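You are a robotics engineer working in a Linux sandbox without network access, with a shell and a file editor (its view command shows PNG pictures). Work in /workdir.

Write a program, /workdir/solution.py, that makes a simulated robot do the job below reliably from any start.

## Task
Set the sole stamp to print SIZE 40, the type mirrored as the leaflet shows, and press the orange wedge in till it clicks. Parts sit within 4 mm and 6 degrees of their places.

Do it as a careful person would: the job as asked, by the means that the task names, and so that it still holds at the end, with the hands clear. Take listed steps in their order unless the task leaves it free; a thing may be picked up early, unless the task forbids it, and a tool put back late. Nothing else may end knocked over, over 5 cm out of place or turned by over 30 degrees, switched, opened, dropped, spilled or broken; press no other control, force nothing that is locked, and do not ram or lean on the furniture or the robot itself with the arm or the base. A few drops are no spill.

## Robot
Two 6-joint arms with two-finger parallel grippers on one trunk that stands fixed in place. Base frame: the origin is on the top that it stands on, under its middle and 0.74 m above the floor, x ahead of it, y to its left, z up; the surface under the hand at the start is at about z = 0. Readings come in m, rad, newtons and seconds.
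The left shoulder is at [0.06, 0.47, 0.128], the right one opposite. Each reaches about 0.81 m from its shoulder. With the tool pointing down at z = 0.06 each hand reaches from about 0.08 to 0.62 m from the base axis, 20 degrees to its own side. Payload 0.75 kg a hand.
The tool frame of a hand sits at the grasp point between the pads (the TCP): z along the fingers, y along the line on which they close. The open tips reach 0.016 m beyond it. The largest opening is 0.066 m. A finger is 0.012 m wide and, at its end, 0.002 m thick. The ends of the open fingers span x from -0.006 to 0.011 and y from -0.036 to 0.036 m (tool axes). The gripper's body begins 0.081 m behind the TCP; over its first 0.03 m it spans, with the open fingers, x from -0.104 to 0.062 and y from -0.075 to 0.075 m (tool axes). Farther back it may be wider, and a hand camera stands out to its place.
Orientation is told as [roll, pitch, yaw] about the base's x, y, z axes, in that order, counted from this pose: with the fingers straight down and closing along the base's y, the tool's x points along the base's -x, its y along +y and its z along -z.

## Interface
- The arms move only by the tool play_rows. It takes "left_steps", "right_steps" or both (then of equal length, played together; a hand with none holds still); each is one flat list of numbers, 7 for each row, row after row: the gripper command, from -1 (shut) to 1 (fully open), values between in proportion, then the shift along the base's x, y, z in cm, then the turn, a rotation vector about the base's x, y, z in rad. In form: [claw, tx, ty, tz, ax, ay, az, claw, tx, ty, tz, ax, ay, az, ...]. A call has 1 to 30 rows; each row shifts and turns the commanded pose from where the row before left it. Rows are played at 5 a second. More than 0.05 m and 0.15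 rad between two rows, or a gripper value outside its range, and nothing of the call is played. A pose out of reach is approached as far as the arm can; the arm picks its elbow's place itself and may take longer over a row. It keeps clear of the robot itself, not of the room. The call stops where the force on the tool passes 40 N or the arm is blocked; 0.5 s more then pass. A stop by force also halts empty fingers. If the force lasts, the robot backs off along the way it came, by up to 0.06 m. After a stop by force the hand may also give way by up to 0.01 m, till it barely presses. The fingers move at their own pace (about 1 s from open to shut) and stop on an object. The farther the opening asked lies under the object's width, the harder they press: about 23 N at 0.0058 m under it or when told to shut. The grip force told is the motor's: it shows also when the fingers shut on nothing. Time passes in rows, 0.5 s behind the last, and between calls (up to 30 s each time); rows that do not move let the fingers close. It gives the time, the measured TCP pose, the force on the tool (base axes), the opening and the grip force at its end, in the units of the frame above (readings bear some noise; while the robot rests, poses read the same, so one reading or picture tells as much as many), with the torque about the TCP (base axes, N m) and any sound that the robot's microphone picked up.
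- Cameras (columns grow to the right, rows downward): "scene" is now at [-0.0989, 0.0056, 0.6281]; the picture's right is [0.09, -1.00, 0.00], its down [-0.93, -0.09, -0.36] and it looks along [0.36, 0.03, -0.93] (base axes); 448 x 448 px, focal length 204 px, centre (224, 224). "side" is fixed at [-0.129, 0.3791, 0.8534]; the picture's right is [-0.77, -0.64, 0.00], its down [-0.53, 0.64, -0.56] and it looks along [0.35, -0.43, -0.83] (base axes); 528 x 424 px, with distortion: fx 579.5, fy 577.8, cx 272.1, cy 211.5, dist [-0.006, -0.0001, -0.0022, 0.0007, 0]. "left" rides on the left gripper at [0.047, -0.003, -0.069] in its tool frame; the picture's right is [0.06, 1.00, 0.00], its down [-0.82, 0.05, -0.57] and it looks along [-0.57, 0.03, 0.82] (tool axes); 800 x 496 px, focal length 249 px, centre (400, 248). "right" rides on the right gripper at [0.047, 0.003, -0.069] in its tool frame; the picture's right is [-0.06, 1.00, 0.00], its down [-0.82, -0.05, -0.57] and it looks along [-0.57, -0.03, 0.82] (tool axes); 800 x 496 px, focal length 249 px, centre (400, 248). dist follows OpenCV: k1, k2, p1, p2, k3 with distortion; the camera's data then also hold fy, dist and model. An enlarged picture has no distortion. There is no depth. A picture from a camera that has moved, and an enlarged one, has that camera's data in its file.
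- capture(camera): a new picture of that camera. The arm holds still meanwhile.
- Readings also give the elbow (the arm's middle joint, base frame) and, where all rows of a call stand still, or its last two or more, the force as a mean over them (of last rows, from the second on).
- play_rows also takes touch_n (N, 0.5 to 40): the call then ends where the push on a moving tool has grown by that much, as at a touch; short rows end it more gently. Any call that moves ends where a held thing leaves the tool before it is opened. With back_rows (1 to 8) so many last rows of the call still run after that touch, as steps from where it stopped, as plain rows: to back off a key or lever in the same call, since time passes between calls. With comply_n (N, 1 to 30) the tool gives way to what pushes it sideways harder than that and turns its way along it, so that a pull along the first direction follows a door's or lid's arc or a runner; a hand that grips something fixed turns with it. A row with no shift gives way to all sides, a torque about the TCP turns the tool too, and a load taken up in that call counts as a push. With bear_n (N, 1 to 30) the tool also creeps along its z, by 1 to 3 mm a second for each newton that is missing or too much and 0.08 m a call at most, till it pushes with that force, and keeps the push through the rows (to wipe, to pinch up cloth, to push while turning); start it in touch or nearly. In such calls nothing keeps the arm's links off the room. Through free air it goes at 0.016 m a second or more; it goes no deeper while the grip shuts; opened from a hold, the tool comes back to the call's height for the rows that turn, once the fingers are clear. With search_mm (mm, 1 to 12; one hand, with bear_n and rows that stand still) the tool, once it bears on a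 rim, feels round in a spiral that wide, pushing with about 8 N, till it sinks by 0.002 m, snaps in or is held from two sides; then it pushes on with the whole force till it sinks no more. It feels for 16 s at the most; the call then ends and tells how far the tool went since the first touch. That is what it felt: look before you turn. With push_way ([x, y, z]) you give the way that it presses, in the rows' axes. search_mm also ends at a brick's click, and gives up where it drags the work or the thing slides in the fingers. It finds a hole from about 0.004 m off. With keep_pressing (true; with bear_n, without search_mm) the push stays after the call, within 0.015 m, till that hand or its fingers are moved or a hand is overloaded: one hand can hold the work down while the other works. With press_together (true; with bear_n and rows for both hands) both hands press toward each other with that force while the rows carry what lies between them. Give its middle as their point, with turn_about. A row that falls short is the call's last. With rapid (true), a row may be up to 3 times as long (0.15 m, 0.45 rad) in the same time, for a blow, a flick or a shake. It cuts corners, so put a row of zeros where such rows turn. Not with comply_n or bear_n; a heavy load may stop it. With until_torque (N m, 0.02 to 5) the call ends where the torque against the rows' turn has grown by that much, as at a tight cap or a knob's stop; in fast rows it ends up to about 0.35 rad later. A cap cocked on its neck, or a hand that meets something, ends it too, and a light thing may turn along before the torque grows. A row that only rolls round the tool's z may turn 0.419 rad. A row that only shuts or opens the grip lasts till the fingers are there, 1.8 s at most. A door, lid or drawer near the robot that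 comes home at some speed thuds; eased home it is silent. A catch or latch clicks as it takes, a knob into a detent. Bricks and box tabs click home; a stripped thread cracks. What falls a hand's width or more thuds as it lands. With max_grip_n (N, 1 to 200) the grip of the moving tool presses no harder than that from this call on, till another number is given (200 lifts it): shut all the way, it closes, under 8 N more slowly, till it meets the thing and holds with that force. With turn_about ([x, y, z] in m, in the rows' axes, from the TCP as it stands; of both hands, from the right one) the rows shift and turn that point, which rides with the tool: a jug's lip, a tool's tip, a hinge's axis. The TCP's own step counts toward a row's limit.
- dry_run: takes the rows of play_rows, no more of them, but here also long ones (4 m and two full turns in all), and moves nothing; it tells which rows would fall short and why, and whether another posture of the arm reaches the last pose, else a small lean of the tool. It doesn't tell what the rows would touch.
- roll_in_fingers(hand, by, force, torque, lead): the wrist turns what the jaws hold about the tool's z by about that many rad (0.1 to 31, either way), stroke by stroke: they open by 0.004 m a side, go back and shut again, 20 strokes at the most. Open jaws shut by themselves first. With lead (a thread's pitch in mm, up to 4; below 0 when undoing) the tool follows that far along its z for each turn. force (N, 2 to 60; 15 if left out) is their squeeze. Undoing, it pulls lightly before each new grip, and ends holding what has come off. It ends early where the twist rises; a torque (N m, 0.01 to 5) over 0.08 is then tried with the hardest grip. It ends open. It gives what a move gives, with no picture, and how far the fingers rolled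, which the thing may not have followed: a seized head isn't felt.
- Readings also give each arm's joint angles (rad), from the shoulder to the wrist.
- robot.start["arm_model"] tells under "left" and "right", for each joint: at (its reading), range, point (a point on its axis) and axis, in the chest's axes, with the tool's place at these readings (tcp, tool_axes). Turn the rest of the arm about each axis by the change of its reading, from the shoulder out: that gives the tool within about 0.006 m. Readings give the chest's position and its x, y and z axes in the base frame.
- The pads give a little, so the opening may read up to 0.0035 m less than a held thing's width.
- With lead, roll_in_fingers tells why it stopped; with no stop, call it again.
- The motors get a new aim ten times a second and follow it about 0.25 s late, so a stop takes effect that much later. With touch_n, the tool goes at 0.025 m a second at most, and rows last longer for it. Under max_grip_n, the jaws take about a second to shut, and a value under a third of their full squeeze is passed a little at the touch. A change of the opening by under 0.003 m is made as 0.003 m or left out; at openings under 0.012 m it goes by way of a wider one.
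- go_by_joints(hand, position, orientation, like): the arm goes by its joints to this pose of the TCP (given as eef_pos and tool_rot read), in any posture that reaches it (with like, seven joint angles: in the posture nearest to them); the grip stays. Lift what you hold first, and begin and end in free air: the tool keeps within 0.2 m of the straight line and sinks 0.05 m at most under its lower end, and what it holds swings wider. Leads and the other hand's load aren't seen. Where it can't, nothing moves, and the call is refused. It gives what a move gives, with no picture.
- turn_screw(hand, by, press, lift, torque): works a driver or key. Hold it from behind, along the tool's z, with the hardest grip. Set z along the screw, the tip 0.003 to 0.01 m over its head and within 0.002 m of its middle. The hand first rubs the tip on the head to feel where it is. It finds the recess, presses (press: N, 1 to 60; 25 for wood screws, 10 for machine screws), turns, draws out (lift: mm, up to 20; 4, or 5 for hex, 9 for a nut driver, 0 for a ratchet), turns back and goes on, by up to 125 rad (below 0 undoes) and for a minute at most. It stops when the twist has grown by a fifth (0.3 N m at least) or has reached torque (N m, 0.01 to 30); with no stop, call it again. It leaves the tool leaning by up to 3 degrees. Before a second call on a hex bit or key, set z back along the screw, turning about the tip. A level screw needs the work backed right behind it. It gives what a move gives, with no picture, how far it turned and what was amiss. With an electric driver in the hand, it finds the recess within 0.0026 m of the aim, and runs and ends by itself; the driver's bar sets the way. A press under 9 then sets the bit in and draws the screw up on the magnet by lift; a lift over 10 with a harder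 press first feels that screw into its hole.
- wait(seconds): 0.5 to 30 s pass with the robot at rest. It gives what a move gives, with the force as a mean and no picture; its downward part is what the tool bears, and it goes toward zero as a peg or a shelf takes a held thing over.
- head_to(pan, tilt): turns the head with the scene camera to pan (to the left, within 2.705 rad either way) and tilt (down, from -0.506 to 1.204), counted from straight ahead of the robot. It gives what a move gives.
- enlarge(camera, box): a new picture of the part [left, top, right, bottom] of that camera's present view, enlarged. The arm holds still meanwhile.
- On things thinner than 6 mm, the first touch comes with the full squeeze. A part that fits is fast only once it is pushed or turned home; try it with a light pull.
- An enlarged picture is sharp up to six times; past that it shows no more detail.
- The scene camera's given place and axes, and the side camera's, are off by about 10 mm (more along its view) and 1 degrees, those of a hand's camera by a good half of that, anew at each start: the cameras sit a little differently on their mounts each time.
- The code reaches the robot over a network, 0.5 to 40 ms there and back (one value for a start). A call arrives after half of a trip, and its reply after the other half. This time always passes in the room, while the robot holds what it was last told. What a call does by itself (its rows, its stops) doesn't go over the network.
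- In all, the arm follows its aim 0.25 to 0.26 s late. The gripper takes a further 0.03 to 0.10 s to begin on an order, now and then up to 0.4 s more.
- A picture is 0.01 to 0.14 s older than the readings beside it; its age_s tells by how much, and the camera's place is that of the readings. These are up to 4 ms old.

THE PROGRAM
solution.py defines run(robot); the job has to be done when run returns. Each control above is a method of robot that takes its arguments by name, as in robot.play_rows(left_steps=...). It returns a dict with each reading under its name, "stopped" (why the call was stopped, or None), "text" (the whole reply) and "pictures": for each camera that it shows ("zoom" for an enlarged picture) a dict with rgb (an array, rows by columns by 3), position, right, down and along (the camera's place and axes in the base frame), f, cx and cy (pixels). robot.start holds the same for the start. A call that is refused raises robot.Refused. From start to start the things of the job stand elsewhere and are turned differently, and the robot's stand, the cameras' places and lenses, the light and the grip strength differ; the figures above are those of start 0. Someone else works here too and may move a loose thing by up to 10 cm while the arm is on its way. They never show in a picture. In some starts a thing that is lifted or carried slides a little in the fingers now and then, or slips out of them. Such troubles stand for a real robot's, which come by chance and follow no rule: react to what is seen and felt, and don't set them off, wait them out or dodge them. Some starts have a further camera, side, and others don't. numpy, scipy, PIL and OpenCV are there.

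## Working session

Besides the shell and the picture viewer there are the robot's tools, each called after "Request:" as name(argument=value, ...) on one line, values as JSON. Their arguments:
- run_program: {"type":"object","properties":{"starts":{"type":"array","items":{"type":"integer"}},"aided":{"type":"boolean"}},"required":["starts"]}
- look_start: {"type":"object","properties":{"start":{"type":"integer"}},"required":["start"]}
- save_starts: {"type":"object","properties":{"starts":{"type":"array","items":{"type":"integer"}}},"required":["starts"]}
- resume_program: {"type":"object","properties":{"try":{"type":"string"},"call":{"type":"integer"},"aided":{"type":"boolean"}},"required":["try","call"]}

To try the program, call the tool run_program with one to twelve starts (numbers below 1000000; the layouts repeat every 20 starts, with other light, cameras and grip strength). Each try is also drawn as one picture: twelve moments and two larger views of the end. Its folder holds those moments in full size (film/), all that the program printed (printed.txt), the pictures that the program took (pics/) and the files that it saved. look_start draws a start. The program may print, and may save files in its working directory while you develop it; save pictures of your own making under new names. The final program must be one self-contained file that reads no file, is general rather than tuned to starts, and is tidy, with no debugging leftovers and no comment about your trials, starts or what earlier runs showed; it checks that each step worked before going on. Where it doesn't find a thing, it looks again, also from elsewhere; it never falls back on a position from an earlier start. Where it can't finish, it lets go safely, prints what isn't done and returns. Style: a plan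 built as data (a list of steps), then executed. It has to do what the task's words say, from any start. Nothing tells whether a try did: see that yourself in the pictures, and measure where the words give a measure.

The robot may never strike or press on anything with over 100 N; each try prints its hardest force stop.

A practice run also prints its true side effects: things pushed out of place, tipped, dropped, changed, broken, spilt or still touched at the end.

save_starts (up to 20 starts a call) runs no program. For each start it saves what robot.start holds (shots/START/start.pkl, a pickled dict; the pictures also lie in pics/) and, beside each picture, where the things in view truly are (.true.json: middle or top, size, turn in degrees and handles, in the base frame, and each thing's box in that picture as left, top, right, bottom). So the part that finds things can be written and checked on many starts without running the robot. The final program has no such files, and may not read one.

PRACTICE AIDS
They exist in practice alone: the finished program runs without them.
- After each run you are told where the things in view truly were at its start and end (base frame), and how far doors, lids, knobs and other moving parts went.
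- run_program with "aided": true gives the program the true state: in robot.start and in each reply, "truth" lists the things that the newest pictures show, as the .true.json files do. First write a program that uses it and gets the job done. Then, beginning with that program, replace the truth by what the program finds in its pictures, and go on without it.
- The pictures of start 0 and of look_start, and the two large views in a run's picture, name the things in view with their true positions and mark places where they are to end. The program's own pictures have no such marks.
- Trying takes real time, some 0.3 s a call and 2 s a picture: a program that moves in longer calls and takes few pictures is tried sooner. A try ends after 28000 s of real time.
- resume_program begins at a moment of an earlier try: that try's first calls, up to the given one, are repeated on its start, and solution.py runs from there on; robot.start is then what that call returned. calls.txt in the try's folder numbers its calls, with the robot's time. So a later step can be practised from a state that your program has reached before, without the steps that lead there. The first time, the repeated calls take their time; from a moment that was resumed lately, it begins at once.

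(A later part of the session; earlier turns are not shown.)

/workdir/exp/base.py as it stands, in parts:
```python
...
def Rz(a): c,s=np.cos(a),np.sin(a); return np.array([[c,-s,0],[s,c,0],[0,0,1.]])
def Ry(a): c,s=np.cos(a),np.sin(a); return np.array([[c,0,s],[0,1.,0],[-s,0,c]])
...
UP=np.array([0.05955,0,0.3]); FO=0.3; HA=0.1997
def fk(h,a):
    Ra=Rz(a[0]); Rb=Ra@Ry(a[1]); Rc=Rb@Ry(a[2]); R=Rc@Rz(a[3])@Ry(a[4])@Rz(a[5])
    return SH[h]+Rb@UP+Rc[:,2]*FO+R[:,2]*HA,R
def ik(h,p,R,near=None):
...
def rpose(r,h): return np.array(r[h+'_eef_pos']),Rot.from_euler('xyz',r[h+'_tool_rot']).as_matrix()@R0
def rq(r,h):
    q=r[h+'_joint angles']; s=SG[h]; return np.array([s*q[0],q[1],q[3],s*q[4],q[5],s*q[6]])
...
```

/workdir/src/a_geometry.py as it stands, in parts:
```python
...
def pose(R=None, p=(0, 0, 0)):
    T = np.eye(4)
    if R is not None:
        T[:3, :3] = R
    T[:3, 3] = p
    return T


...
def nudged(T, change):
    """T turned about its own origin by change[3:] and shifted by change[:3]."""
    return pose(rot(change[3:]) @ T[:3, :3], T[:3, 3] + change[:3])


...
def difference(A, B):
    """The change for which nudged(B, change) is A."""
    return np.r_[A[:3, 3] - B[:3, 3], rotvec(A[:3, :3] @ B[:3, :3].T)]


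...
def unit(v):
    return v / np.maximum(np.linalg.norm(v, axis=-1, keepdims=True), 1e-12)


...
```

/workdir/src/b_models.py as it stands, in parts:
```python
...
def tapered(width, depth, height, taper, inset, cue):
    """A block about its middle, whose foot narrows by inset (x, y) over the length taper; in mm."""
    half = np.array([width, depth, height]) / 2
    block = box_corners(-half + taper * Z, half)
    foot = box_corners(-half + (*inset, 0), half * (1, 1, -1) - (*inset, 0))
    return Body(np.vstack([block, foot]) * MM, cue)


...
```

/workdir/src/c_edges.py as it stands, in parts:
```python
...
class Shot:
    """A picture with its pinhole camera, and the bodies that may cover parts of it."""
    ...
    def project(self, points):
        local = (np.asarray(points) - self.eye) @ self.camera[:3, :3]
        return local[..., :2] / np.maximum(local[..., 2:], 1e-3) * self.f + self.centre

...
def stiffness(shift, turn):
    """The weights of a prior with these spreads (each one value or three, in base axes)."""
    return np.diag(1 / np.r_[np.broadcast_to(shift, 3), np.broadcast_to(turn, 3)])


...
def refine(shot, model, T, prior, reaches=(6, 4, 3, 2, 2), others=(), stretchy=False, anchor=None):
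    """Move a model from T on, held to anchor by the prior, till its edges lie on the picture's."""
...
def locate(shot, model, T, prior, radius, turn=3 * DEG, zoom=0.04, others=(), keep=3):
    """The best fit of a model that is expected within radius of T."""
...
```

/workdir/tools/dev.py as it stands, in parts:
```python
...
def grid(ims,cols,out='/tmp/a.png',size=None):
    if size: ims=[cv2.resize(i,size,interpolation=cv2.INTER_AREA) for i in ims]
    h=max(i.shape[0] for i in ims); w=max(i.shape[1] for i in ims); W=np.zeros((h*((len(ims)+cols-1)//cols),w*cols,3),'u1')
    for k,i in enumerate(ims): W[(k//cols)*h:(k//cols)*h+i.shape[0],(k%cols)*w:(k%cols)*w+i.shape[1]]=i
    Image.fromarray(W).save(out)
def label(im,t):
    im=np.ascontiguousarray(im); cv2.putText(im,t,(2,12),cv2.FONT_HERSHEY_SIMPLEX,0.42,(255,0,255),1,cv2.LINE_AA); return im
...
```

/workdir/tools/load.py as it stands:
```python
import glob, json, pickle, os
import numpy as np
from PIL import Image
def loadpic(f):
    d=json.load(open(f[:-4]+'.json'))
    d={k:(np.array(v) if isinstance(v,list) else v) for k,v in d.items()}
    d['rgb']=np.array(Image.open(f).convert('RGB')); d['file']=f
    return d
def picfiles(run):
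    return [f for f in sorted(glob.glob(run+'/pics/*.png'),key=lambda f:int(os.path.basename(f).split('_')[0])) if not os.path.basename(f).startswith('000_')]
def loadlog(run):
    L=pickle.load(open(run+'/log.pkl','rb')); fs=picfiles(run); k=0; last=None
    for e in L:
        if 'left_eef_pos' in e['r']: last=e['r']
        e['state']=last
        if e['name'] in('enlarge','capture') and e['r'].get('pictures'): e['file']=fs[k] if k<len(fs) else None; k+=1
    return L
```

```bash
cd /workdir; cat > /tmp/an.py <<'E'
exec(open('/workdir/tools/dev.py').read())
exec(open('/workdir/exp/base.py').read())
for run in ('runs/005_start0',):
  H=pickle.load(open(run+'/hfit.pkl','rb'))
  L=loadlog(run); byn={e['n']:e for e in L}
  for h in H:
    if h['tag']=='holder': continue
    e=byn[h['n']]; st=e['state']
    rel=inv(h['C'])@h['Th']
    W=h['read']@rel
    qm=ik('right',*rpose(st,'right'),rq(st,'right'))
    print(h['tag'][1],'%.2f'%h['q'],'holder via read',1000*W[:3,3],'rot',1000*difference(W,h['Th'])[3:],'cmd-meas',1000*(e['qc']['right']-qm), 1000*(rq(st,'right')-qm))
E
python3 /tmp/an.py | sed 's/  */ /g'
```

```text
0 0.97 holder via read [255.37 39.1 18.69] rot [-13.76 -15.1 -27.91] cmd-meas [ 5.22 11.38 -34.97 0.87 21.79 -0.79] [-0.88 0.1 2.2 0.87 0.31 -0.89]
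0 0.96 holder via read [255.3 38.91 18.82] rot [-14.59 -14.96 -28.01] cmd-meas [ -4.96 12.15 -31.75 -0.17 8.42 -0.93] [ 0.95 0.87 -1.58 -0.17 0.93 -1.03]
0 0.95 holder via read [255.39 38.91 18.92] rot [-16.38 -11.22 -27.14] cmd-meas [ -7.49 11.69 -33.9 1.21 12.8 -0.49] [-0.59 0.41 -0.72 1.21 1.31 -0.58]
0 0.93 holder via read [255.7 38.96 18.73] rot [-17.99 -10.49 -26.82] cmd-meas [ -6.4 8.51 -24.15 2.12 6.66 0.61] [-0.49 -2.77 4.03 0.12 -2.83 0.52]
0 0.93 holder via read [255.42 39.06 18.68] rot [-19.38 -7.02 -25.96] cmd-meas [ -6.26 10.36 -28.8 -0.94 15.77 -1.25] [-0.35 -0.92 1.37 1.06 -0.72 -1.34]
0 0.90 holder via read [255.63 38.99 18.98] rot [-21.77 -4.7 -25.11] cmd-meas [ -6.14 11.89 -33.9 0. 22.01 -0.14] [-0.23 0.61 -1.73 0. 1.52 -0.23]
0 0.89 holder via read [255.87 38.48 19.19] rot [-26.99 -4.13 -24. ] cmd-meas [ -8.62 11.08 -32.43 1.31 18.65 0.36] [ 0.28 0.8 -0.25 -0.69 0.16 0.27]
0 0.88 holder via read [255.64 39.32 18.44] rot [-14.61 -11.6 -26.41] cmd-meas [ 4.74 10.16 -27.8 1.21 8.23 -0.25] [-1.35 -1.12 2.38 1.21 -1.26 -0.34]
1 0.89 holder via read [255.11 38.98 18.46] rot [-18.76 -9.91 -24.62] cmd-meas [ 3.2 20.73 -37.8 -0.49 15.77 -1.59] [ 1.11 0.45 -0.62 -0.49 1.28 -0.68]
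1 0.89 holder via read [255.29 38.9 18.54] rot [-19.96 -9.76 -24.7 ] cmd-meas [ 2.65 8.6 -33.65 1.22 10.15 -2.15] [ 0.55 -1.68 3.52 1.22 -1.34 -1.25]
1 0.91 holder via read [255.22 39.21 18.37] rot [-19.54 -10.26 -25.07] cmd-meas [ 2.29 0.31 -35.22 0.06 21.65 -2.61] [ 0.2 0.04 -0.05 2.06 0.16 -1.7 ]
1 0.89 holder via read [255.51 38.95 18.49] rot [-18.63 -8.49 -25.17] cmd-meas [ 2.53 -6.73 -34.34 -0.01 13.35 -2.32] [ 0.44 -1.01 0.83 1.99 -1.14 -1.41]
1 0.89 holder via read [255.33 39.01 18.64] rot [-18.86 -10.32 -25.65] cmd-meas [ 2.73 -7.5 -34.64 -2.96 15.19 -2.16] [ 0.63 -0.78 0.54 0.04 0.7 -1.26]
1 0.92 holder via read [255.53 39.21 18.58] rot [-15.95 -9.05 -26.31] cmd-meas [ 2.39 -2.97 -36.2 -0.86 20.97 -2.6 ] [ 0.3 1.75 -3.02 1.14 2.48 -1.69]
1 0.92 holder via read [255.67 39.13 18.92] rot [-17.23 -7.22 -26.57] cmd-meas [ 1.99 -1.79 -36.11 2.5 23.51 -2.97] [-0.1 0.93 -0.93 2.5 0.02 -2.06]
1 0.90 holder via read [255.75 39.14 18.33] rot [-14.36 -10.83 -27.01] cmd-meas [ 2.14 19.12 -40.3 4.43 18.88 -2.91] [ 0.05 0.84 -1.13 1.43 0.39 -2. ]
2 0.84 holder via read [255.3 38.41 17.65] rot [-15.16 -13.73 -25.76] cmd-meas [ 0.87 19.66 -30.26 3.02 23.02 -5.07] [-1.22 1.38 -2.08 1.02 1.53 -2.16]
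2 0.84 holder via read [255.46 38.85 17.94] rot [-12.83 -16.1 -26.24] cmd-meas [ 1.53 19.61 -48.96 1.62 21.54 -3.28] [ 1.44 1.33 -2.78 -0.38 1.06 -0.38]
2 0.85 holder via read [255.52 38.98 18.23] rot [-13.21 -13.64 -26.39] cmd-meas [ 0.95 17.31 -43.2 0.93 17.07 -3.98] [ 0.85 0.03 0.97 0.93 0.58 -1.07]
2 0.91 holder via read [255.47 38.86 18.78] rot [-17.4 -9.55 -26.03] cmd-meas [ 1.08 17.56 -44.15 -1.41 22.6 -3.9 ] [ 0.98 0.28 -1.98 0.59 2.11 -0.99]
2 0.93 holder via read [255.57 39.1 18.95] rot [-17.75 -8.41 -26.43] cmd-meas [ 1.07 16.57 -43.7 -2.16 17.65 -3.92] [ 0.97 -0.71 0.47 -0.16 1.16 -1.01]
2 0.94 holder via read [255.81 39.18 19.07] rot [-18.36 -6.66 -26.44] cmd-meas [ 0.74 18.2 -52.73 2.01 23.06 0.79] [ 0.65 0.92 -3.56 2.01 2.57 -1.3 ]
2 0.95 holder via read [255.72 39.32 19.09] rot [-15.55 -7.48 -27.74] cmd-meas [ 0.98 16.64 -41.18 -0.44 15.65 0.19] [ 0.89 1.36 -2.01 1.56 2.16 -1.91]
2 0.94 holder via read [255.61 38.94 18.82] rot [-19.76 -6.89 -25.94] cmd-meas [ 1.4 17.25 -34.28 -1.25 24.2 1.42] [ 1.31 -0.03 -1.1 0.75 0.71 -0.67]
3 0.96 holder via read [254.59 38.7 18.22] rot [-14.86 -13.74 -26.88] cmd-meas [ 0.85 15.58 -33.88 1.79 18.78 0.5 ] [ 0.76 -1.7 1.3 1.79 -1.71 0.4 ]
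3 0.95 holder via read [255. 39.02 18.31] rot [-16.55 -11.96 -26.87] cmd-meas [ 0.71 16.95 -37.46 1.05 21.12 0.79] [ 0.62 1.68 -2.28 0.05 0.63 0.7 ]
3 0.94 holder via read [255.17 38.92 18.75] rot [-18.18 -9.41 -26.3 ] cmd-meas [ 0.48 16.7 -36.83 -1.87 25.39 0.65] [ 0.39 1.42 -1.65 0.13 1.91 0.56]
3 0.92 holder via read [255.43 39.02 18.45] rot [-17.18 -9.04 -26.39] cmd-meas [ 0.26 15.27 -34.68 -1.8 18.54 0.27] [ 0.16 -0.01 0.49 1.2 0.05 0.18]
3 0.92 holder via read [255.78 39.08 19.04] rot [-21.02 -6.88 -25.72] cmd-meas [ 0.92 15.51 -36.52 -8.35 20.81 0.7 ] [ 0.83 0.23 -1.35 -0.35 0.32 -1.39]
3 0.89 holder via read [256.5 39.42 19.3 ] rot [-18.46 -6.68 -25. ] cmd-meas [ 0.45 16.3 -37.28 -1.05 20.42 1.49] [ 0.36 1.02 -2.1 1.95 1.93 -0.6 ]
3 0.87 holder via read [256.68 39.54 19.1 ] rot [-14.42 -10.18 -26.5 ] cmd-meas [ 0.73 15.39 -35.84 -2.72 17.38 1.08] [ 0.64 0.12 -0.66 -0.72 0.89 -1.01]
3 0.93 holder via read [255.35 38.97 18.81] rot [-17.78 -7.69 -25.53] cmd-meas [ 0.09 15.5 -35.1 3.6 21.34 0.05] [-0. 0.22 0.08 1.6 -0.15 -0.04]
4 0.85 holder via read [256.1 38.14 17.58] rot [-12.8 -17.64 -27.54] cmd-meas [ 0.57 16.08 -39.45 1.43 32.74 1.34] [ 0.48 0.8 -0.27 -0.57 0.25 1.25]
4 0.85 holder via read [256.13 38.33 17.73] rot [-13.64 -15.87 -27.93] cmd-meas [ 0.42 15.2 -31.94 0.6 8.39 1.04] [ 0.32 1.92 -1.77 0.6 0.9 0.95]
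4 0.86 holder via read [255.45 38.97 18.32] rot [-13.77 -13.73 -27.59] cmd-meas [ 0.51 13.21 -28.8 -0.76 15.9 0.62] [ 0.42 -0.07 -0.63 1.24 -0.59 0.53]
4 0.92 holder via read [255.55 39.17 19.03] rot [-18. -9.36 -26.21] cmd-meas [ 0.43 12.69 -28.02 -0.06 10.86 0.44] [ 0.34 -0.59 0.15 1.94 -0.63 0.34]
4 0.95 holder via read [255.52 39.42 18.94] rot [-16.78 -7.71 -26.35] cmd-meas [ 0.18 13.57 -32.37 -0.66 12.25 0.25] [ 0.09 0.29 -2.19 1.34 1.76 0.16]
4 0.96 holder via read [255.7 39.95 18.93] rot [-13.26 -10.72 -26.96] cmd-meas [ 0.52 13.05 -31.29 -2.11 13.65 0.92] [ 0.42 -0.23 -1.12 -0.11 -0.84 0.83]
4 0.97 holder via read [255.2 40.23 18.76] rot [-13.23 -10.23 -27.35] cmd-meas [ 0.23 12.69 -31.11 -0.69 19.33 -0.71] [ 0.14 -0.59 1.07 1.31 1.84 -0.81]
4 0.94 holder via read [255.54 39.02 18.76] rot [-18.86 -7.85 -26.07] cmd-meas [ 0.11 11.92 -29.95 1.8 18.9 0.09] [ 0.02 0.64 2.22 -0.2 -1.59 -0. ]
5 0.96 holder via read [255.98 38.66 18.42] rot [-16.3 -12.65 -27.88] cmd-meas [ 0.59 12.36 -29.75 0.93 17.76 4.58] [ 0.5 1.08 -1.58 -1.07 1.28 0.49]
5 0.95 holder via read [255.82 39.08 18.62] rot [-16.7 -12.33 -27.05] cmd-meas [ 0.48 9.78 -25.1 0.07 9.93 -8.52] [ 0.38 -1.49 3.08 0.07 -1.56 0.39]
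5 0.94 holder via read [255.67 39.04 18.51] rot [-16.65 -10.57 -27.07] cmd-meas [ 0.02 12.55 -33.76 0.92 21.62 -10.99] [-0.08 1.27 -1.59 -1.08 1.13 -2.09]
5 0.93 holder via read [255.72 39.01 18.85] rot [-17.81 -8.7 -26.26] cmd-meas [ -0.6 11.11 -30.84 2.96 13.39 -12.62] [-0.69 -0.17 1.33 0.96 -0.1 -0.71]
5 0.93 holder via read [255.5 39.2 18.93] rot [-17.63 -8.01 -25.91] cmd-meas [ -0.55 10.39 -30.19 -1.79 18.9 -10.53] [-0.64 -0.89 1.98 0.21 -1.58 -2.63]
5 0.90 holder via read [255.35 39.14 18.77] rot [-16.75 -11.1 -26.8 ] cmd-meas [ -0.58 10.22 -29.55 -4.4 16.96 -4.55] [-0.68 -1.06 2.63 0.6 -1.53 -0.64]
5 0.89 holder via read [255. 39.56 18.25] rot [-14.83 -12.33 -26.99] cmd-meas [ -0.09 9.84 -29.53 -5.1 14.5 -6.05] [-0.18 -1.44 2.64 -0.1 0.02 -1.14]
5 0.93 holder via read [255.45 39.01 18.6 ] rot [-17.81 -8.9 -26.34] cmd-meas [ 0.19 9.95 -30.06 -2.71 16.56 5.22] [ 0.1 -1.33 2.11 0.29 0.07 -0.87]
```

```bash
cd /workdir; cat > /tmp/an.py <<'E'
exec(open('/workdir/tools/dev.py').read())
exec(open('/workdir/exp/base.py').read())
def T_(pr): return pose(pr[1],pr[0])
def grav(a):
    # horizontal levers (in arm plane) of forearm/hand masses
    u=UP[2]*np.sin(a[1])+UP[0]*np.cos(a[1]); f=FO*np.sin(a[1]+a[2])
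    R=Ry(a[1]+a[2])@Rz(a[3])@Ry(a[4]); hd=R[:,2]*0.09
    t1=(0.8*0.5*u+0.6*(u+0.5*f)+0.9*(u+f+hd[0]))*9.81
    t2=(0.6*0.5*f+0.9*(f+hd[0]))*9.81
    G=np.array([0,0,-0.9*9.81]); tq=np.cross(hd,G)
    ax3=Ry(a[1]+a[2])[:,2]; ax4=(Ry(a[1]+a[2])@Rz(a[3]))[:,1]
    return np.array([0,t1,t2,tq@ax3,tq@ax4,0])
for run in ('runs/005_start0','runs/005_start5'):
  H=pickle.load(open(run+'/hfit.pkl','rb'))
  L=loadlog(run); byn={e['n']:e for e in L}
  hs=[h for h in H if h['tag']=='holder']
  for hand in('right','left'):
    D=[]
    for h in hs:
        e=byn[h['n']]
        if e['kw']['camera']!=hand: continue
        st=e['state']; q=ik(hand,*rpose(st,hand),rq(st,hand))
        D.append((q,inv(T_(rpose(st,hand)))@h['read'],inv(h['C'])@h['Th'],h['Th'],e['qc'][hand]))
    print(run,hand,len(D),'mount spread',1000*np.std([difference(d[1],D[0][1]) for d in D],axis=0))
    M0=D[0][1]
    def model(x,q,use):
        qq=q+x[:6]+ (grav(q)*np.array([0,x[12],x[13],x[14],x[14],0]) if 'sag' in use else 0)
        return T_(fk(hand,qq))@nudged(M0,x[6:12])
    for use in ((),('sag',),('sag','base'),('sag','base','f')):
        def res(x,raw=False):
            out=[]
            for q,M,rel,Th,qc in D:
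                rel=rel.copy()
                if 'f' in use: rel[2,3]*=1+x[21]
                W=model(x,q,use)@rel
                if 'base' in use: W=nudged(np.eye(4),x[15:21])@W
                d=difference(W,Th); out.append(d)
            out=np.array(out)
            if raw: return out
            return np.r_[(out/[4e-4,4e-4,5e-4,0.012,0.012,0.004]).ravel(),x[:6]/0.03,x[6:9]/0.006,x[9:12]/0.015,x[12:15]/0.02,x[15:18]/0.002,x[18:21]/0.004,x[21]/0.01]
        s=least_squares(res,np.zeros(22),loss='soft_l1',f_scale=2)
        x=s.x*1000
        print(' ',use,'rms',1000*res(s.x,True).std(axis=0),'\n     q',x[:6],'mount',x[6:12],'sag',x[12:15],'base',x[15:21],'f',x[21:])
E
python3 /tmp/an.py | sed 's/  */ /g'
```

```text
runs/005_start0 right 14 mount spread [0.18 0.12 0.13 0.9 0.89 0.53]
 () rms [0.17 0.16 0.62 8.6 4.36 2.09] 
 q [ -8.86 8.12 0.72 39.16 -6.64 -32.53] mount [ 6.12 -4.95 -10.65 4.3 -8.94 -5.81] sag [0. 0. 0.] base [0. 0. 0. 0. 0. 0.] f [0.]
 ('sag',) rms [0.16 0.18 0.4 8.54 4.26 2.06] 
 q [ -9.29 -8.22 1.56 39.69 -8.65 -33.21] mount [ 6.22 -4.57 -9.99 5.93 -9.44 -6.02] sag [1.77 0.69 1.78] base [0. 0. 0. 0. 0. 0.] f [0.]
 ('sag', 'base') rms [0.13 0.18 0.37 8.22 4.29 1.95] 
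 q [-11.34 -2.78 4.51 41.08 -9.11 -35.94] mount [ 6.15 -4.66 -9.75 5.12 -8.89 -6.47] sag [ 1.42 -0.5 2.77] base [-0.56 0.2 -0.42 -1.57 -7.12 -1.21] f [0.]
 ('sag', 'base', 'f') rms [0.14 0.16 0.34 8.24 4.25 1.93] 
 q [-11.32 -2.3 2.66 41.12 -9.04 -35.9 ] mount [ 5.56 -4.73 -9.13 5. -9.15 -6.46] sag [ 1.44 -0.05 2.21] base [-0.55 0.25 -0.47 -1.41 -7.28 -1.18] f [-6.4]
runs/005_start0 left 14 mount spread [0.49 0.4 0.19 0.78 0.86 0.5 ]
 () rms [0.17 0.25 0.39 5.87 5.33 1.4 ] 
 q [ 8.78 2.01 -3.48 17.73 36.04 38.49] mount [2.33 3.2 4.14 9.19 1.28 7.38] sag [0. 0. 0.] base [0. 0. 0. 0. 0. 0.] f [0.]
 ('sag',) rms [0.17 0.24 0.33 5.64 5.23 1.31] 
 q [ 8.77 8.36 -7.45 17.73 37.14 38.49] mount [2.37 3.23 3.96 9.33 0.95 7.37] sag [-0.71 0.7 -1. ] base [0. 0. 0. 0. 0. 0.] f [0.]
 ('sag', 'base') rms [0.13 0.18 0.29 6.13 4.98 1.09] 
 q [ 4.93 0.09 -3.36 18.89 38.77 32.97] mount [2.36 3.16 3.2 7.85 0.42 6.44] sag [-0.14 0.44 -2.31] base [ 1.49 0.14 -0.28 -3.09 6.09 -2.63] f [0.]
 ('sag', 'base', 'f') rms [0.12 0.18 0.24 6.16 4.95 1.08] 
 q [ 5.02 -0.08 -6.17 18.85 38.94 33.17] mount [1.83 3.2 4.13 7.87 0.2 6.48] sag [-0.06 1.06 -2.22] base [ 1.42 0.14 -0.19 -3.03 6.05 -2.5 ] f [-6.53]
runs/005_start5 right 14 mount spread [0.21 0.26 0.18 0.53 0.81 0.58]
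 () rms [0.27 0.2 0.7 8.12 6.4 1.63] 
 q [-5.96 5.9 -8.36 30.26 5.65 15.39] mount [-3.29 3.02 0.03 -2.88 -6.76 2.82] sag [0. 0. 0.] base [0. 0. 0. 0. 0. 0.] f [0.]
 ('sag',) rms [0.23 0.19 0.48 8.52 5.56 1.51] 
 q [-5.91 0.16 5.27 30.3 1.88 14.99] mount [-3.22 3.41 -2.16 -1.11 -6.56 2.62] sag [ 1.18 -2.98 -10.01] base [0. 0. 0. 0. 0. 0.] f [0.]
 ('sag', 'base') rms [0.23 0.18 0.47 8.4 5.53 1.56] 
 q [-5.99 -2.01 5.8 29.87 2.05 14.64] mount [-3.16 3.48 -1.99 -0.95 -6.97 2.52] sag [ 1.33 -2.92 -9.09] base [-0.16 0.32 0.63 0.36 3.12 -0.33] f [0.]
 ('sag', 'base', 'f') rms [0.23 0.18 0.47 8.39 5.55 1.55] 
 q [-5.99 -2.41 4.88 29.84 2.04 14.64] mount [-3.34 3.45 -1.74 -1.04 -7.11 2.53] sag [ 1.4 -2.65 -9.29] base [-0.16 0.35 0.63 0.38 3.11 -0.32] f [-2.21]
runs/005_start5 left 14 mount spread [0.55 0.68 0.21 0.64 0.54 0.44]
 () rms [0.19 0.23 0.32 5.81 6.9 1.3 ] 
 q [-17.18 1.98 11.46 52.85 -22.05 -22.41] mount [ 1.15 2.26 -1.14 -4.14 -4.81 -6.05] sag [0. 0. 0.] base [0. 0. 0. 0. 0. 0.] f [0.]
 ('sag',) rms [0.18 0.2 0.31 5.72 7.14 1.24] 
 q [-17.56 0.03 -2.93 53.37 -20.85 -22.69] mount [ 1.18 2.33 -0.61 -3.84 -5.2 -6.12] sag [0.21 3.81 0.83] base [0. 0. 0. 0. 0. 0.] f [0.]
 ('sag', 'base') rms [0.15 0.19 0.29 6.03 6.69 1.08] 
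 q [-16.66 -4.79 -0.34 54.13 -18.75 -21.89] mount [ 1.14 2.09 -1.42 -4.53 -5.41 -5.88] sag [ 0.64 3.45 -1.17] base [-0.32 -1.19 -0.72 -2.82 2.14 0.04] f [0.]
 ('sag', 'base', 'f') rms [0.15 0.19 0.28 6.04 6.69 1.08] 
 q [-16.67 -4.87 0.01 54.12 -18.76 -21.92] mount [ 1.21 2.08 -1.54 -4.56 -5.37 -5.88] sag [ 0.63 3.38 -1.14] base [-0.31 -1.2 -0.74 -2.83 2.14 0.02] f [0.94]
```

```bash
cd /workdir
cat > /tmp/an.py <<'E'
exec(open('/workdir/tools/dev.py').read())
ims=[]
for s in (0,1,4,11):
    L=loadlog('runs/006_start%d'%s)
    for e in L:
        if e['tag']=='wide': ims.append(loadpic(e['file'])['rgb'])
grid(ims,2)
E
python3 /tmp/an.py
```

```text
(no output)
```

View /tmp/a.png

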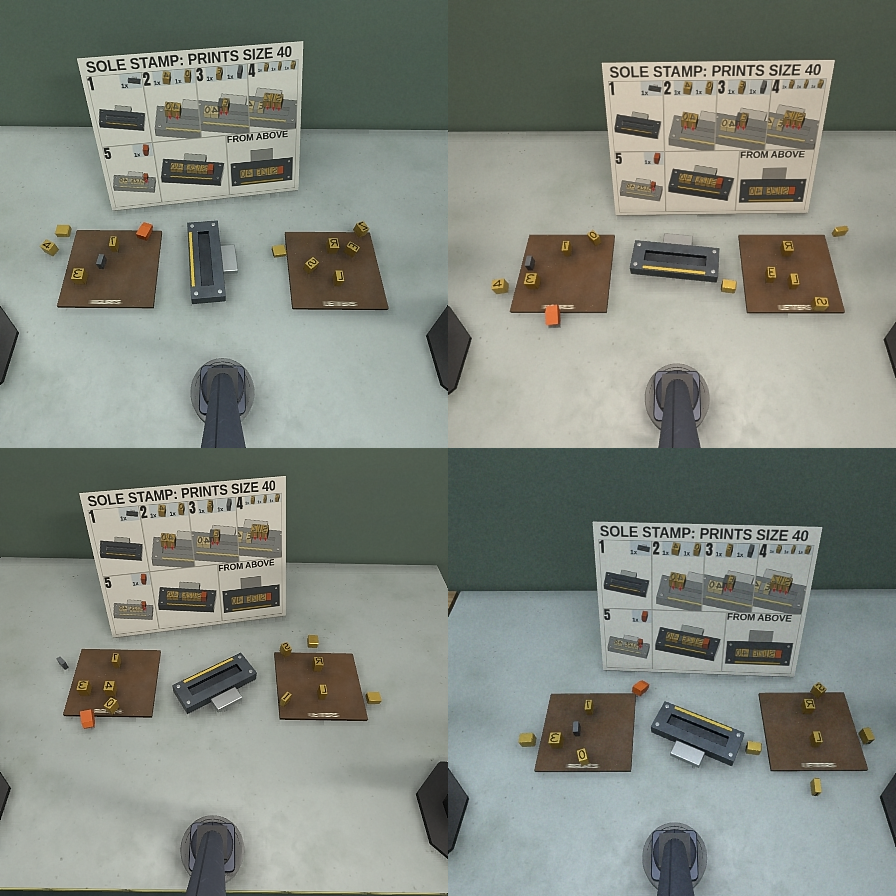

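```bash
cd /workdir; cat > /tmp/an.py <<'E'
exec(open('/workdir/tools/dev.py').read())
ims=[]
for s in (0,1):
    L=loadlog('runs/006_start%d'%s)
    for e in L:
        if isinstance(e['tag'],tuple) and e['tag'][0]=='piece':
            im=loadpic(e['file'])['rgb'][48:448,200:600]
            ims.append(label(cv2.resize(im,(200,200),interpolation=cv2.INTER_AREA),'%d %s'%(s,e['tag'][1].replace(' type',''))))
print(len(ims)); grid(ims,8)
E
python3 /tmp/an.py
```

```text
48
```

View /tmp/a.png

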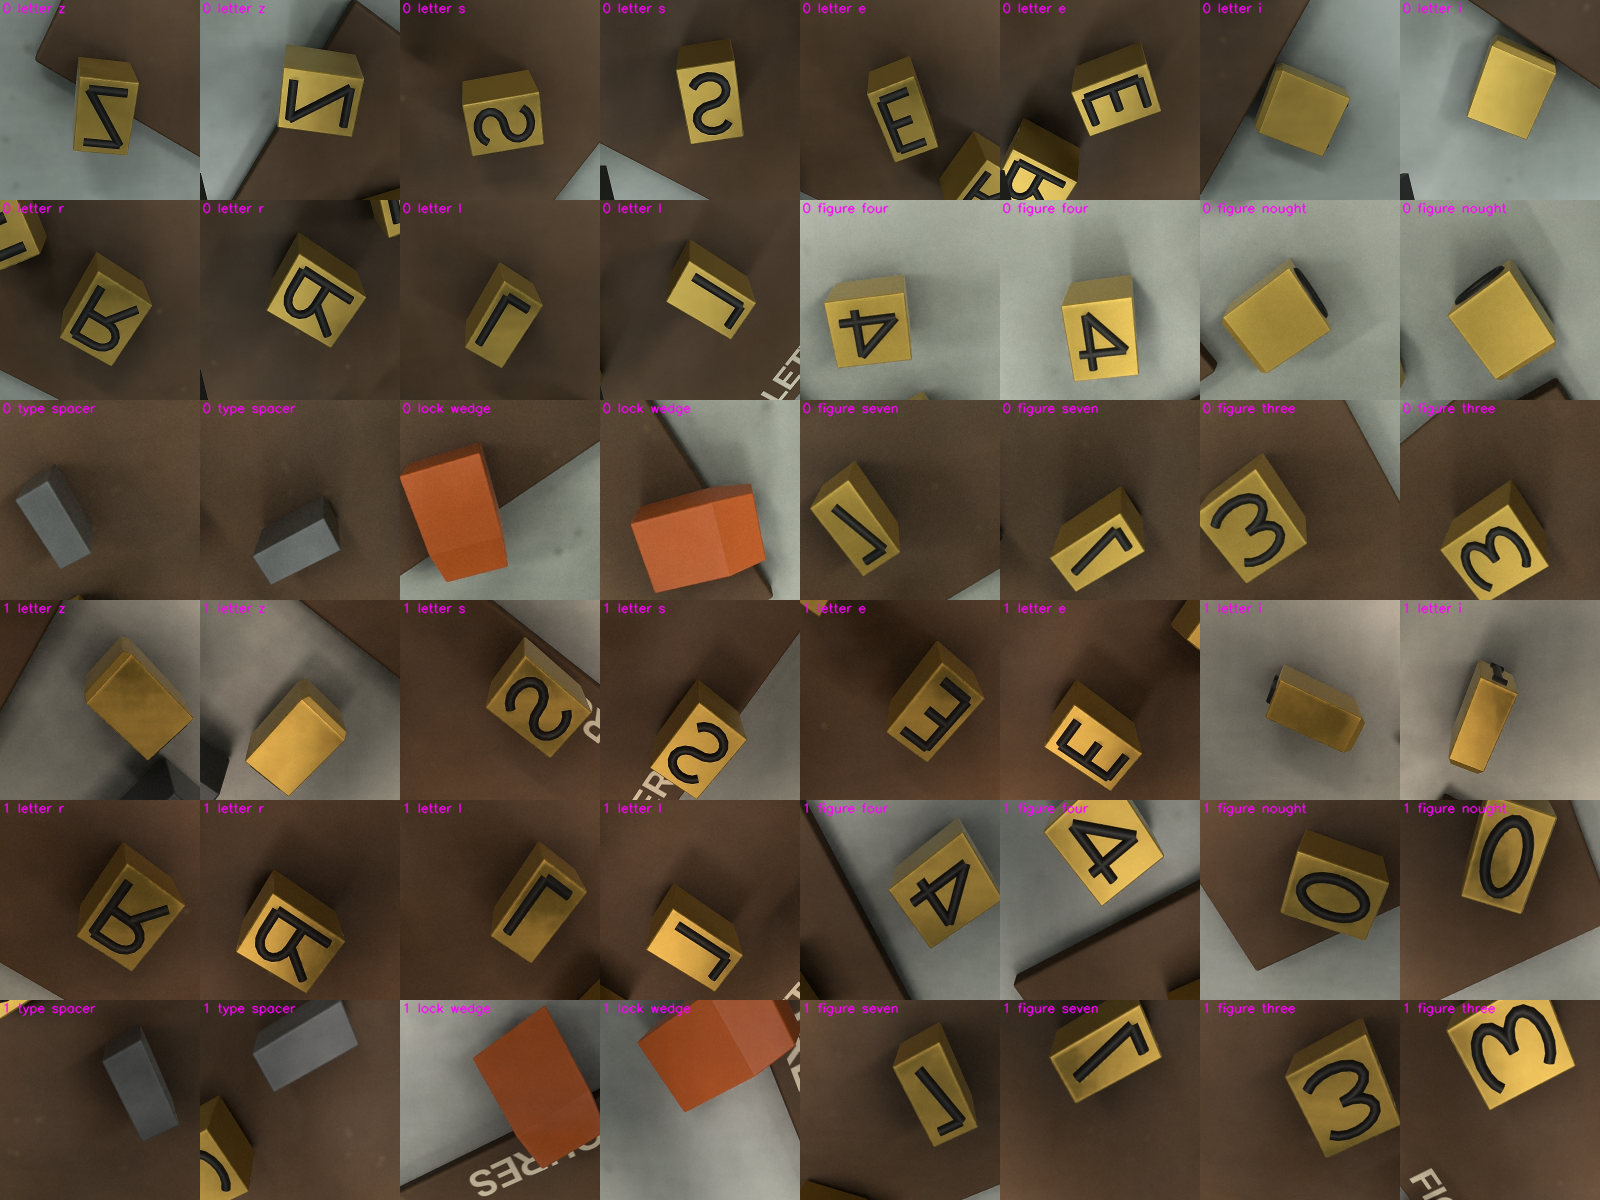

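```bash
cd /workdir; cat > /tmp/cal.py <<'E'
exec(open('/workdir/tools/dev.py').read())
def shape(name,w,par):
    if 'wedge' in name: return tapered(16,22,34,par[0],(par[1],par[2]),ORANGE)
    if 'spacer' in name: return tapered(10,22,23,par[1],(par[2],par[3]),None)
    return tapered(w,22,par[0],par[1],(par[2],par[3]),BRASS)
out=[]
for s in (0,1,4,11):
    L=loadlog('runs/006_start%d'%s); truth={t['name']:t for t in L[0]['r']['truth']}
    for e in L:
        if isinstance(e['tag'],tuple) and e['tag'][0]=='piece':
            n=e['tag'][1]; t=truth[n]; shot=Shot(loadpic(e['file'])); w=t['size'][0]*1000
            par=(12,4,1.5) if 'wedge' in n else (24.5,1.5,1.5,1.5)
            m=shape(n,w,par); c=np.array(t['centre']); hgt=(t['foot_top_z'][1]-t['foot_top_z'][0])*1000
            Rs=[]
            if t['tilt']<5: Rs=[rot(Z*t['yaw']*DEG)]
            else:
                for k in range(4):
                    Y_=rot(Z*(t['yaw']*DEG+k*np.pi/2))
                    Rs.append(Y_@rot(X*np.pi/2) if abs(hgt-22)<0.6 and 'wedge' not in n else Y_@rot(Y*t['tilt']*DEG))
            best=None
            for R in Rs:
                f=locate(shot,m,pose(R,c),stiffness(8*MM,3*DEG),16*MM,turn=5*DEG,zoom=0.08)
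                if best is None or f.support>best.support: best=f
            out.append(dict(s=s,name=n,w=w,file=e['file'],T=best.T,sup=best.support,t=t))
            print(s,n,t['tilt'],'%.2f %.2f'%(best.support,best.seen),1000*(best.T[:3,3]-c))
pickle.dump(out,open('/tmp/pf.pkl','wb'))
E
time python3 /tmp/cal.py | awk '{printf "%s | ", $0; if (NR%2==0) print ""}' | sed 's/  */ /g; s/letter //g; s/figure //g; s/ type//g'
```

```text
0 z 0 0.86 1.00 [ 3.21 3.33 -9.84] | 0 z 0 0.90 1.00 [ -5.03 -3.08 -11.4 ] | 
0 s 0 0.95 1.00 [ 5.38 4.15 -10. ] | 0 s 0 0.92 1.00 [-2.86 -2.18 -9.69] | 
0 e 0 0.93 1.00 [ 4.14 3.44 -9.92] | 0 e 0 0.90 1.00 [ -3.89 -3.08 -11.48] | 
0 i 90 0.75 1.00 [ 4.69 3.47 -7.12] | 0 i 90 0.65 1.00 [ -4.46 -2.81 -28.01] | 
0 r 0 0.93 1.00 [ 4.3 3.67 -10.22] | 0 r 0 0.93 1.00 [ -3.77 -2.74 -10.43] | 
0 l 0 0.90 1.00 [ 5.63 3.97 -10.84] | 0 l 0 0.93 1.00 [ -2.47 -2.07 -10.59] | 
0 four 0 0.93 1.00 [-0.26 -9.84 2.98] | 0 four 0 0.86 1.00 [-3.32 -7.13 3.02] | 
0 nought 90 0.13 1.00 [ 1.46 -9.18 1.31] | 0 nought 90 0.64 1.00 [-3.8 -8.6 -0.95] | 
0 spacer 0 0.87 1.00 [ -2.74 -12.59 0.94] | 0 spacer 0 0.79 1.00 [-10.68 -16.39 -7.56] | 
0 lock wedge 90 0.88 1.00 [ -2.64 -11.99 3.97] | 0 lock wedge 90 0.83 1.00 [-5.51 -9.64 2.47] | 
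0 seven 0 0.92 1.00 [ -2.91 -11.8 2.39] | 0 seven 0 0.91 1.00 [-5.93 -8.93 2.1 ] | 
0 three 0 0.97 1.00 [ -3.76 -12.76 2.53] | 0 three 0 0.91 1.00 [-6.96 -9.89 2.44] | 
1 z 90 0.68 1.00 [-5.19 9.36 3.3 ] | 1 z 90 0.61 1.00 [-4.02 7.99 5.13] | 
1 s 0 0.90 1.00 [-7.65 7.51 3.97] | 1 s 0 0.82 1.00 [-4.53 8.48 3.48] | 
1 e 0 0.81 1.00 [-5.98 6.83 4.32] | 1 e 0 0.87 1.00 [-2.87 8.17 3.83] | 
1 i 90 0.70 1.00 [-0.79 4.85 1.22] | 1 i 90 0.69 1.00 [ 3.8 4.35 10.11] | 
1 r 0 0.86 1.00 [-4.21 6.03 4.52] | 1 r 0 0.92 1.00 [-1.22 7.22 3.47] | 
1 l 0 0.88 1.00 [-6.03 7.25 4.12] | 1 l 0 0.86 1.00 [-3.01 8.04 3.49] | 
1 four 0 0.81 1.00 [-0.71 14.79 11.98] | 1 four 0 0.45 1.00 [ 8.44 10.12 -12.92] | 
1 nought 0 0.91 1.00 [-2.42 12.12 11.29] | 1 nought 0 0.55 1.00 [ 6.44 11.16 -1.2 ] | 
1 spacer 0 0.93 1.00 [-1.61 13.35 10.19] | 1 spacer 0 0.75 1.00 [ 8.04 13.07 5.57] | 
1 lock wedge 109 0.84 1.00 [ 2.62 12.85 10.71] | 1 lock wedge 109 0.44 0.82 [12.71 15.05 12.54] | 
1 seven 0 0.96 1.00 [-1.91 12.34 11.62] | 1 seven 0 0.89 1.00 [ 9.15 15.02 9.84] | 
1 three 0 0.93 1.00 [-0.24 13.73 11.42] | 1 three 0 0.49 1.00 [ 5.37 9.14 -16.57] | 
4 z 90 0.15 1.00 [ 7.22 7.8 -12.97] | 4 z 90 0.69 1.00 [ -3.67 3.42 -11.06] | 
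4 s 0 0.88 1.00 [ 5.84 8.65 -10.13] | 4 s 0 0.89 1.00 [-3.67 5.11 -9.87] | 
4 e 90 0.81 1.00 [ 8.12 4.98 -11.55] | 4 e 90 0.67 1.00 [ -1.42 0.48 -11.03] | 
4 i 0 0.95 1.00 [ 6.27 10.08 -10.65] | 4 i 0 0.90 1.00 [-2.87 6.24 -8.86] | 
4 l 0 0.88 1.00 [ 6.9 8.03 -10.53] | 4 l 0 0.91 1.00 [-2.41 4.37 -9.81] | 
4 r 0 0.89 1.00 [ 6.39 7.43 -10.11] | 4 r 0 0.91 1.00 [-2.97 3.67 -9.39] | 
4 four 0 0.95 1.00 [10.01 5.53 2.47] | 4 four 0 0.94 1.00 [ 3.7 -3.15 2.13] | 
4 nought 0 0.95 1.00 [10.64 5.12 2.28] | 4 nought 0 0.92 1.00 [ 4.36 -3.49 2.14] | 
4 spacer 0 0.87 1.00 [9.09 5.15 0.13] | 4 spacer 0 0.91 1.00 [ 1.85 -2.73 0.99] | 
4 lock wedge 68 0.81 1.00 [10.12 6.19 2.73] | 4 lock wedge 68 0.70 1.00 [ 4.17 -2.13 2.58] | 
4 three 0 0.95 1.00 [9.57 5.13 2.74] | 4 three 0 0.91 1.00 [ 3.29 -3.11 2.33] | 
4 seven 0 0.87 1.00 [9.36 5.2 2.52] | 4 seven 0 0.93 1.00 [ 2.84 -3.64 1.44] | 
11 z 90 0.75 1.00 [-1.04 4.05 -7.11] | 11 z 90 0.79 1.00 [-2.94 9.88 -9.15] | 
11 s 0 0.89 1.00 [ 0.92 2.48 -4.06] | 11 s 0 0.91 1.00 [-0.66 7.23 -5.88] | 
11 e 90 0.67 1.00 [ 2.74 5.12 -6.46] | 11 e 90 0.71 1.00 [0.51 6.82 1.74] | 
11 i 90 0.61 1.00 [ -3.73 4.14 -10.98] | 11 i 90 0.62 1.00 [-4.99 7. -5.68] | 
11 r 0 0.92 1.00 [ 0.06 3.07 -4.16] | 11 r 0 0.95 1.00 [-1.37 7.22 -5.39] | 
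11 l 0 0.90 1.00 [-1.25 3.01 -4.7 ] | 11 l 0 0.93 1.00 [-2.87 7.51 -6.59] | 
11 four 90 0.76 1.00 [ -5.75 -17.81 -4.3 ] | 11 four 90 0.58 1.00 [-18.87 -9.83 2.31] | 
11 nought 0 0.94 1.00 [ -7.14 -10.4 -2.37] | 11 nought 0 0.95 1.00 [-21.4 -6.46 -3.76] | 
11 spacer 0 0.90 1.00 [ -5.87 -12.01 -5.05] | 11 spacer 0 0.82 1.00 [-20.7 -9.39 -5.45] | 
11 lock wedge 70 0.80 1.00 [ -3.91 -10.95 -2.25] | 11 lock wedge 70 0.69 1.00 [-17.84 -7.64 -2.26] | 
11 seven 0 0.94 1.00 [ -4.42 -12.12 -3.4 ] | 11 seven 0 0.86 1.00 [-18.6 -9.09 -4.26] | 
11 three 0 0.96 1.00 [ -6.4 -12.61 -3.31] | 11 three 0 0.93 1.00 [-21.07 -9.38 -4.16] | 
real	0m55.974s
user	0m58.938s
sys	0m2.976s
```

```bash
cd /workdir; cat > /tmp/cal2.py <<'E'
exec(open('/workdir/tools/dev.py').read())
O=pickle.load(open('/tmp/pf.pkl','rb'))
ims=[]
sel=[o for o in O if o['t']['tilt']>5]
for k in (0,1,3,5,6,8,9,12,13,14,18,22):
    o=sel[k]; p=loadpic(o['file']); sh=Shot(p); c=sh.project(o['T'][:3,3]).astype(int)
    im=cv2.copyMakeBorder(p['rgb'],200,200,200,200,0)[c[1]+200-150:c[1]+350,c[0]+50:c[0]+350]
    im=np.clip(255*(im/255.)**0.7,0,255).astype('u1')
    ims.append(label(cv2.resize(im,(400,400),interpolation=cv2.INTER_CUBIC),'%d %s'%(o['s'],o['name'])))
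grid(ims,4)
E
python3 /tmp/cal2.py
```

```text
(no output)
```

View /tmp/a.png

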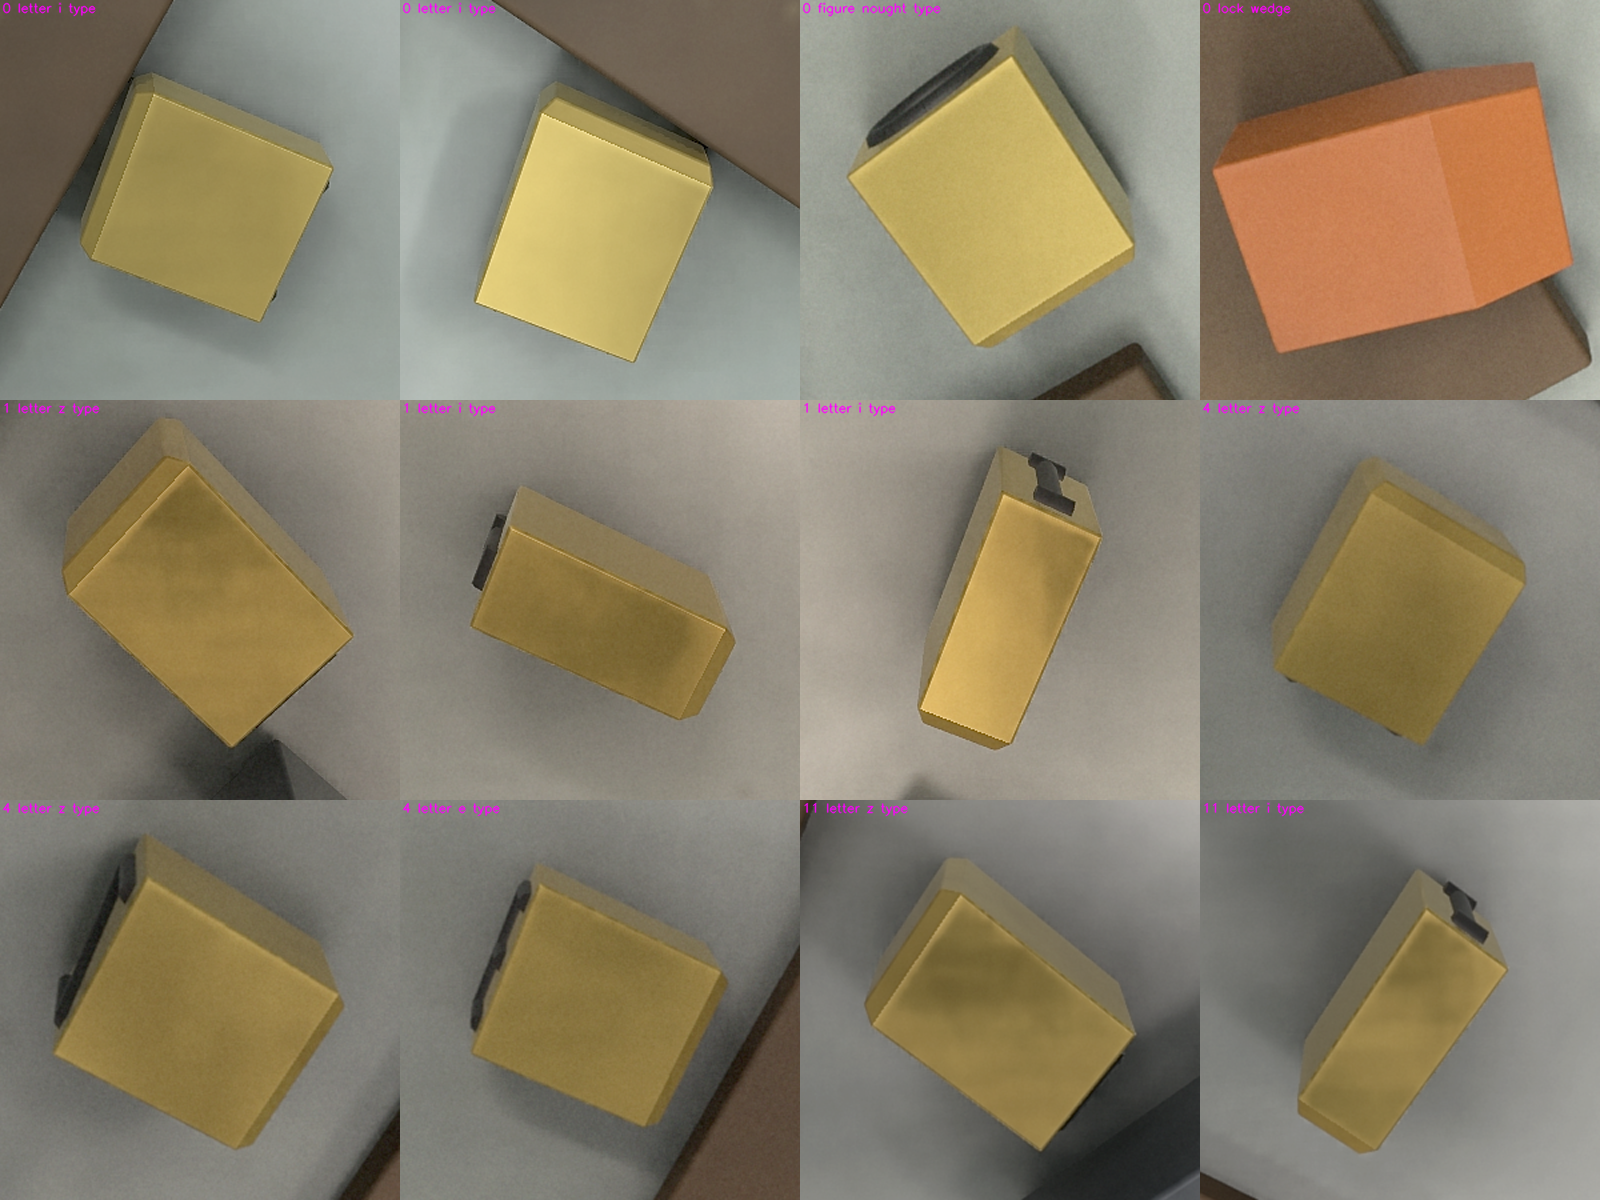

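```bash
cd /workdir; cat > /tmp/cal3.py <<'E'
exec(open('/workdir/tools/dev.py').read())
O=pickle.load(open('/tmp/pf.pkl','rb'))
class All(Body):
    def lines(self,eye):
        middles = self.edges.mean(axis=1)
        normals = self.planes[self.edge_faces, :3]
        facing = np.einsum("efc,ec->ef", normals, unit(eye - middles))
        lines = []
        for ends, middle, pair, (one, other) in zip(self.edges, middles, normals, facing):
            if one * other <= 0: lines.append((*ends, pair.sum(axis=0), self.cue))
            elif min(one, other) > 0.12: lines.append((*ends, middle, None))
        return lines
def mk(w,d,H,t,ix,iy,cue):
    b=tapered(w,d,H,t,(ix,iy),cue); b.__class__=All; return b
def score(sel,make):
    tot=[]
    for o in sel:
        f=refine(o['shot'],make(o),o['T'],stiffness(8*MM,3*DEG),(8,5,3,2,2)); tot.append(f.support); o['T2']=f.T
    return np.mean(tot)
def search(sel,make,p,steps):
    for o in sel: o['shot']=Shot(loadpic(o['file']))
    p=np.array(p,float); best=score(sel,lambda o:make(o,p))
    for it in range(3):
        for i in range(len(p)):
            for sg in(1,-1):
                while True:
                    q=p.copy(); q[i]+=sg*steps[i]/(1,2,4)[it]; s=score(sel,lambda o:make(o,q))
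                    if s>best:
                        best,p=s,q
                        for o in sel: o['T']=o['T2']
                    else: break
        print(p,'%.3f'%best,flush=True)
    return p
sel=[o for o in O if o['t']['tilt']>5 and 'wedge' not in o['name'] and o['sup']>0.66]
search(sel,lambda o,p:mk(o['w'],22,p[0],p[1],p[2],p[3],BRASS),(24.5,2.5,1.2,1.2),(0.4,0.6,0.4,0.4))
sel=[o for o in O if 'wedge' in o['name'] and o['sup']>0.66]
search(sel,lambda o,p:mk(p[3],22,p[4],p[0],p[1],p[2],ORANGE),(12,4,1.5,16,34),(1,0.8,0.6,0.4,0.4))
E
time python3 /tmp/cal3.py
```

```text
[24.9 -1.1  1.2  1.2] 0.722
[24.3 -1.1  1.4  1.2] 0.753
[24.4 -1.1  1.4  1.2] 0.755
[11.   3.2  1.5 16.  34. ] 0.873
[11.   3.2  1.2 16.  34.2] 0.910
[11.   3.2  1.2 15.9 34.2] 0.926
real	0m20.094s
user	0m19.945s
sys	0m0.324s
```

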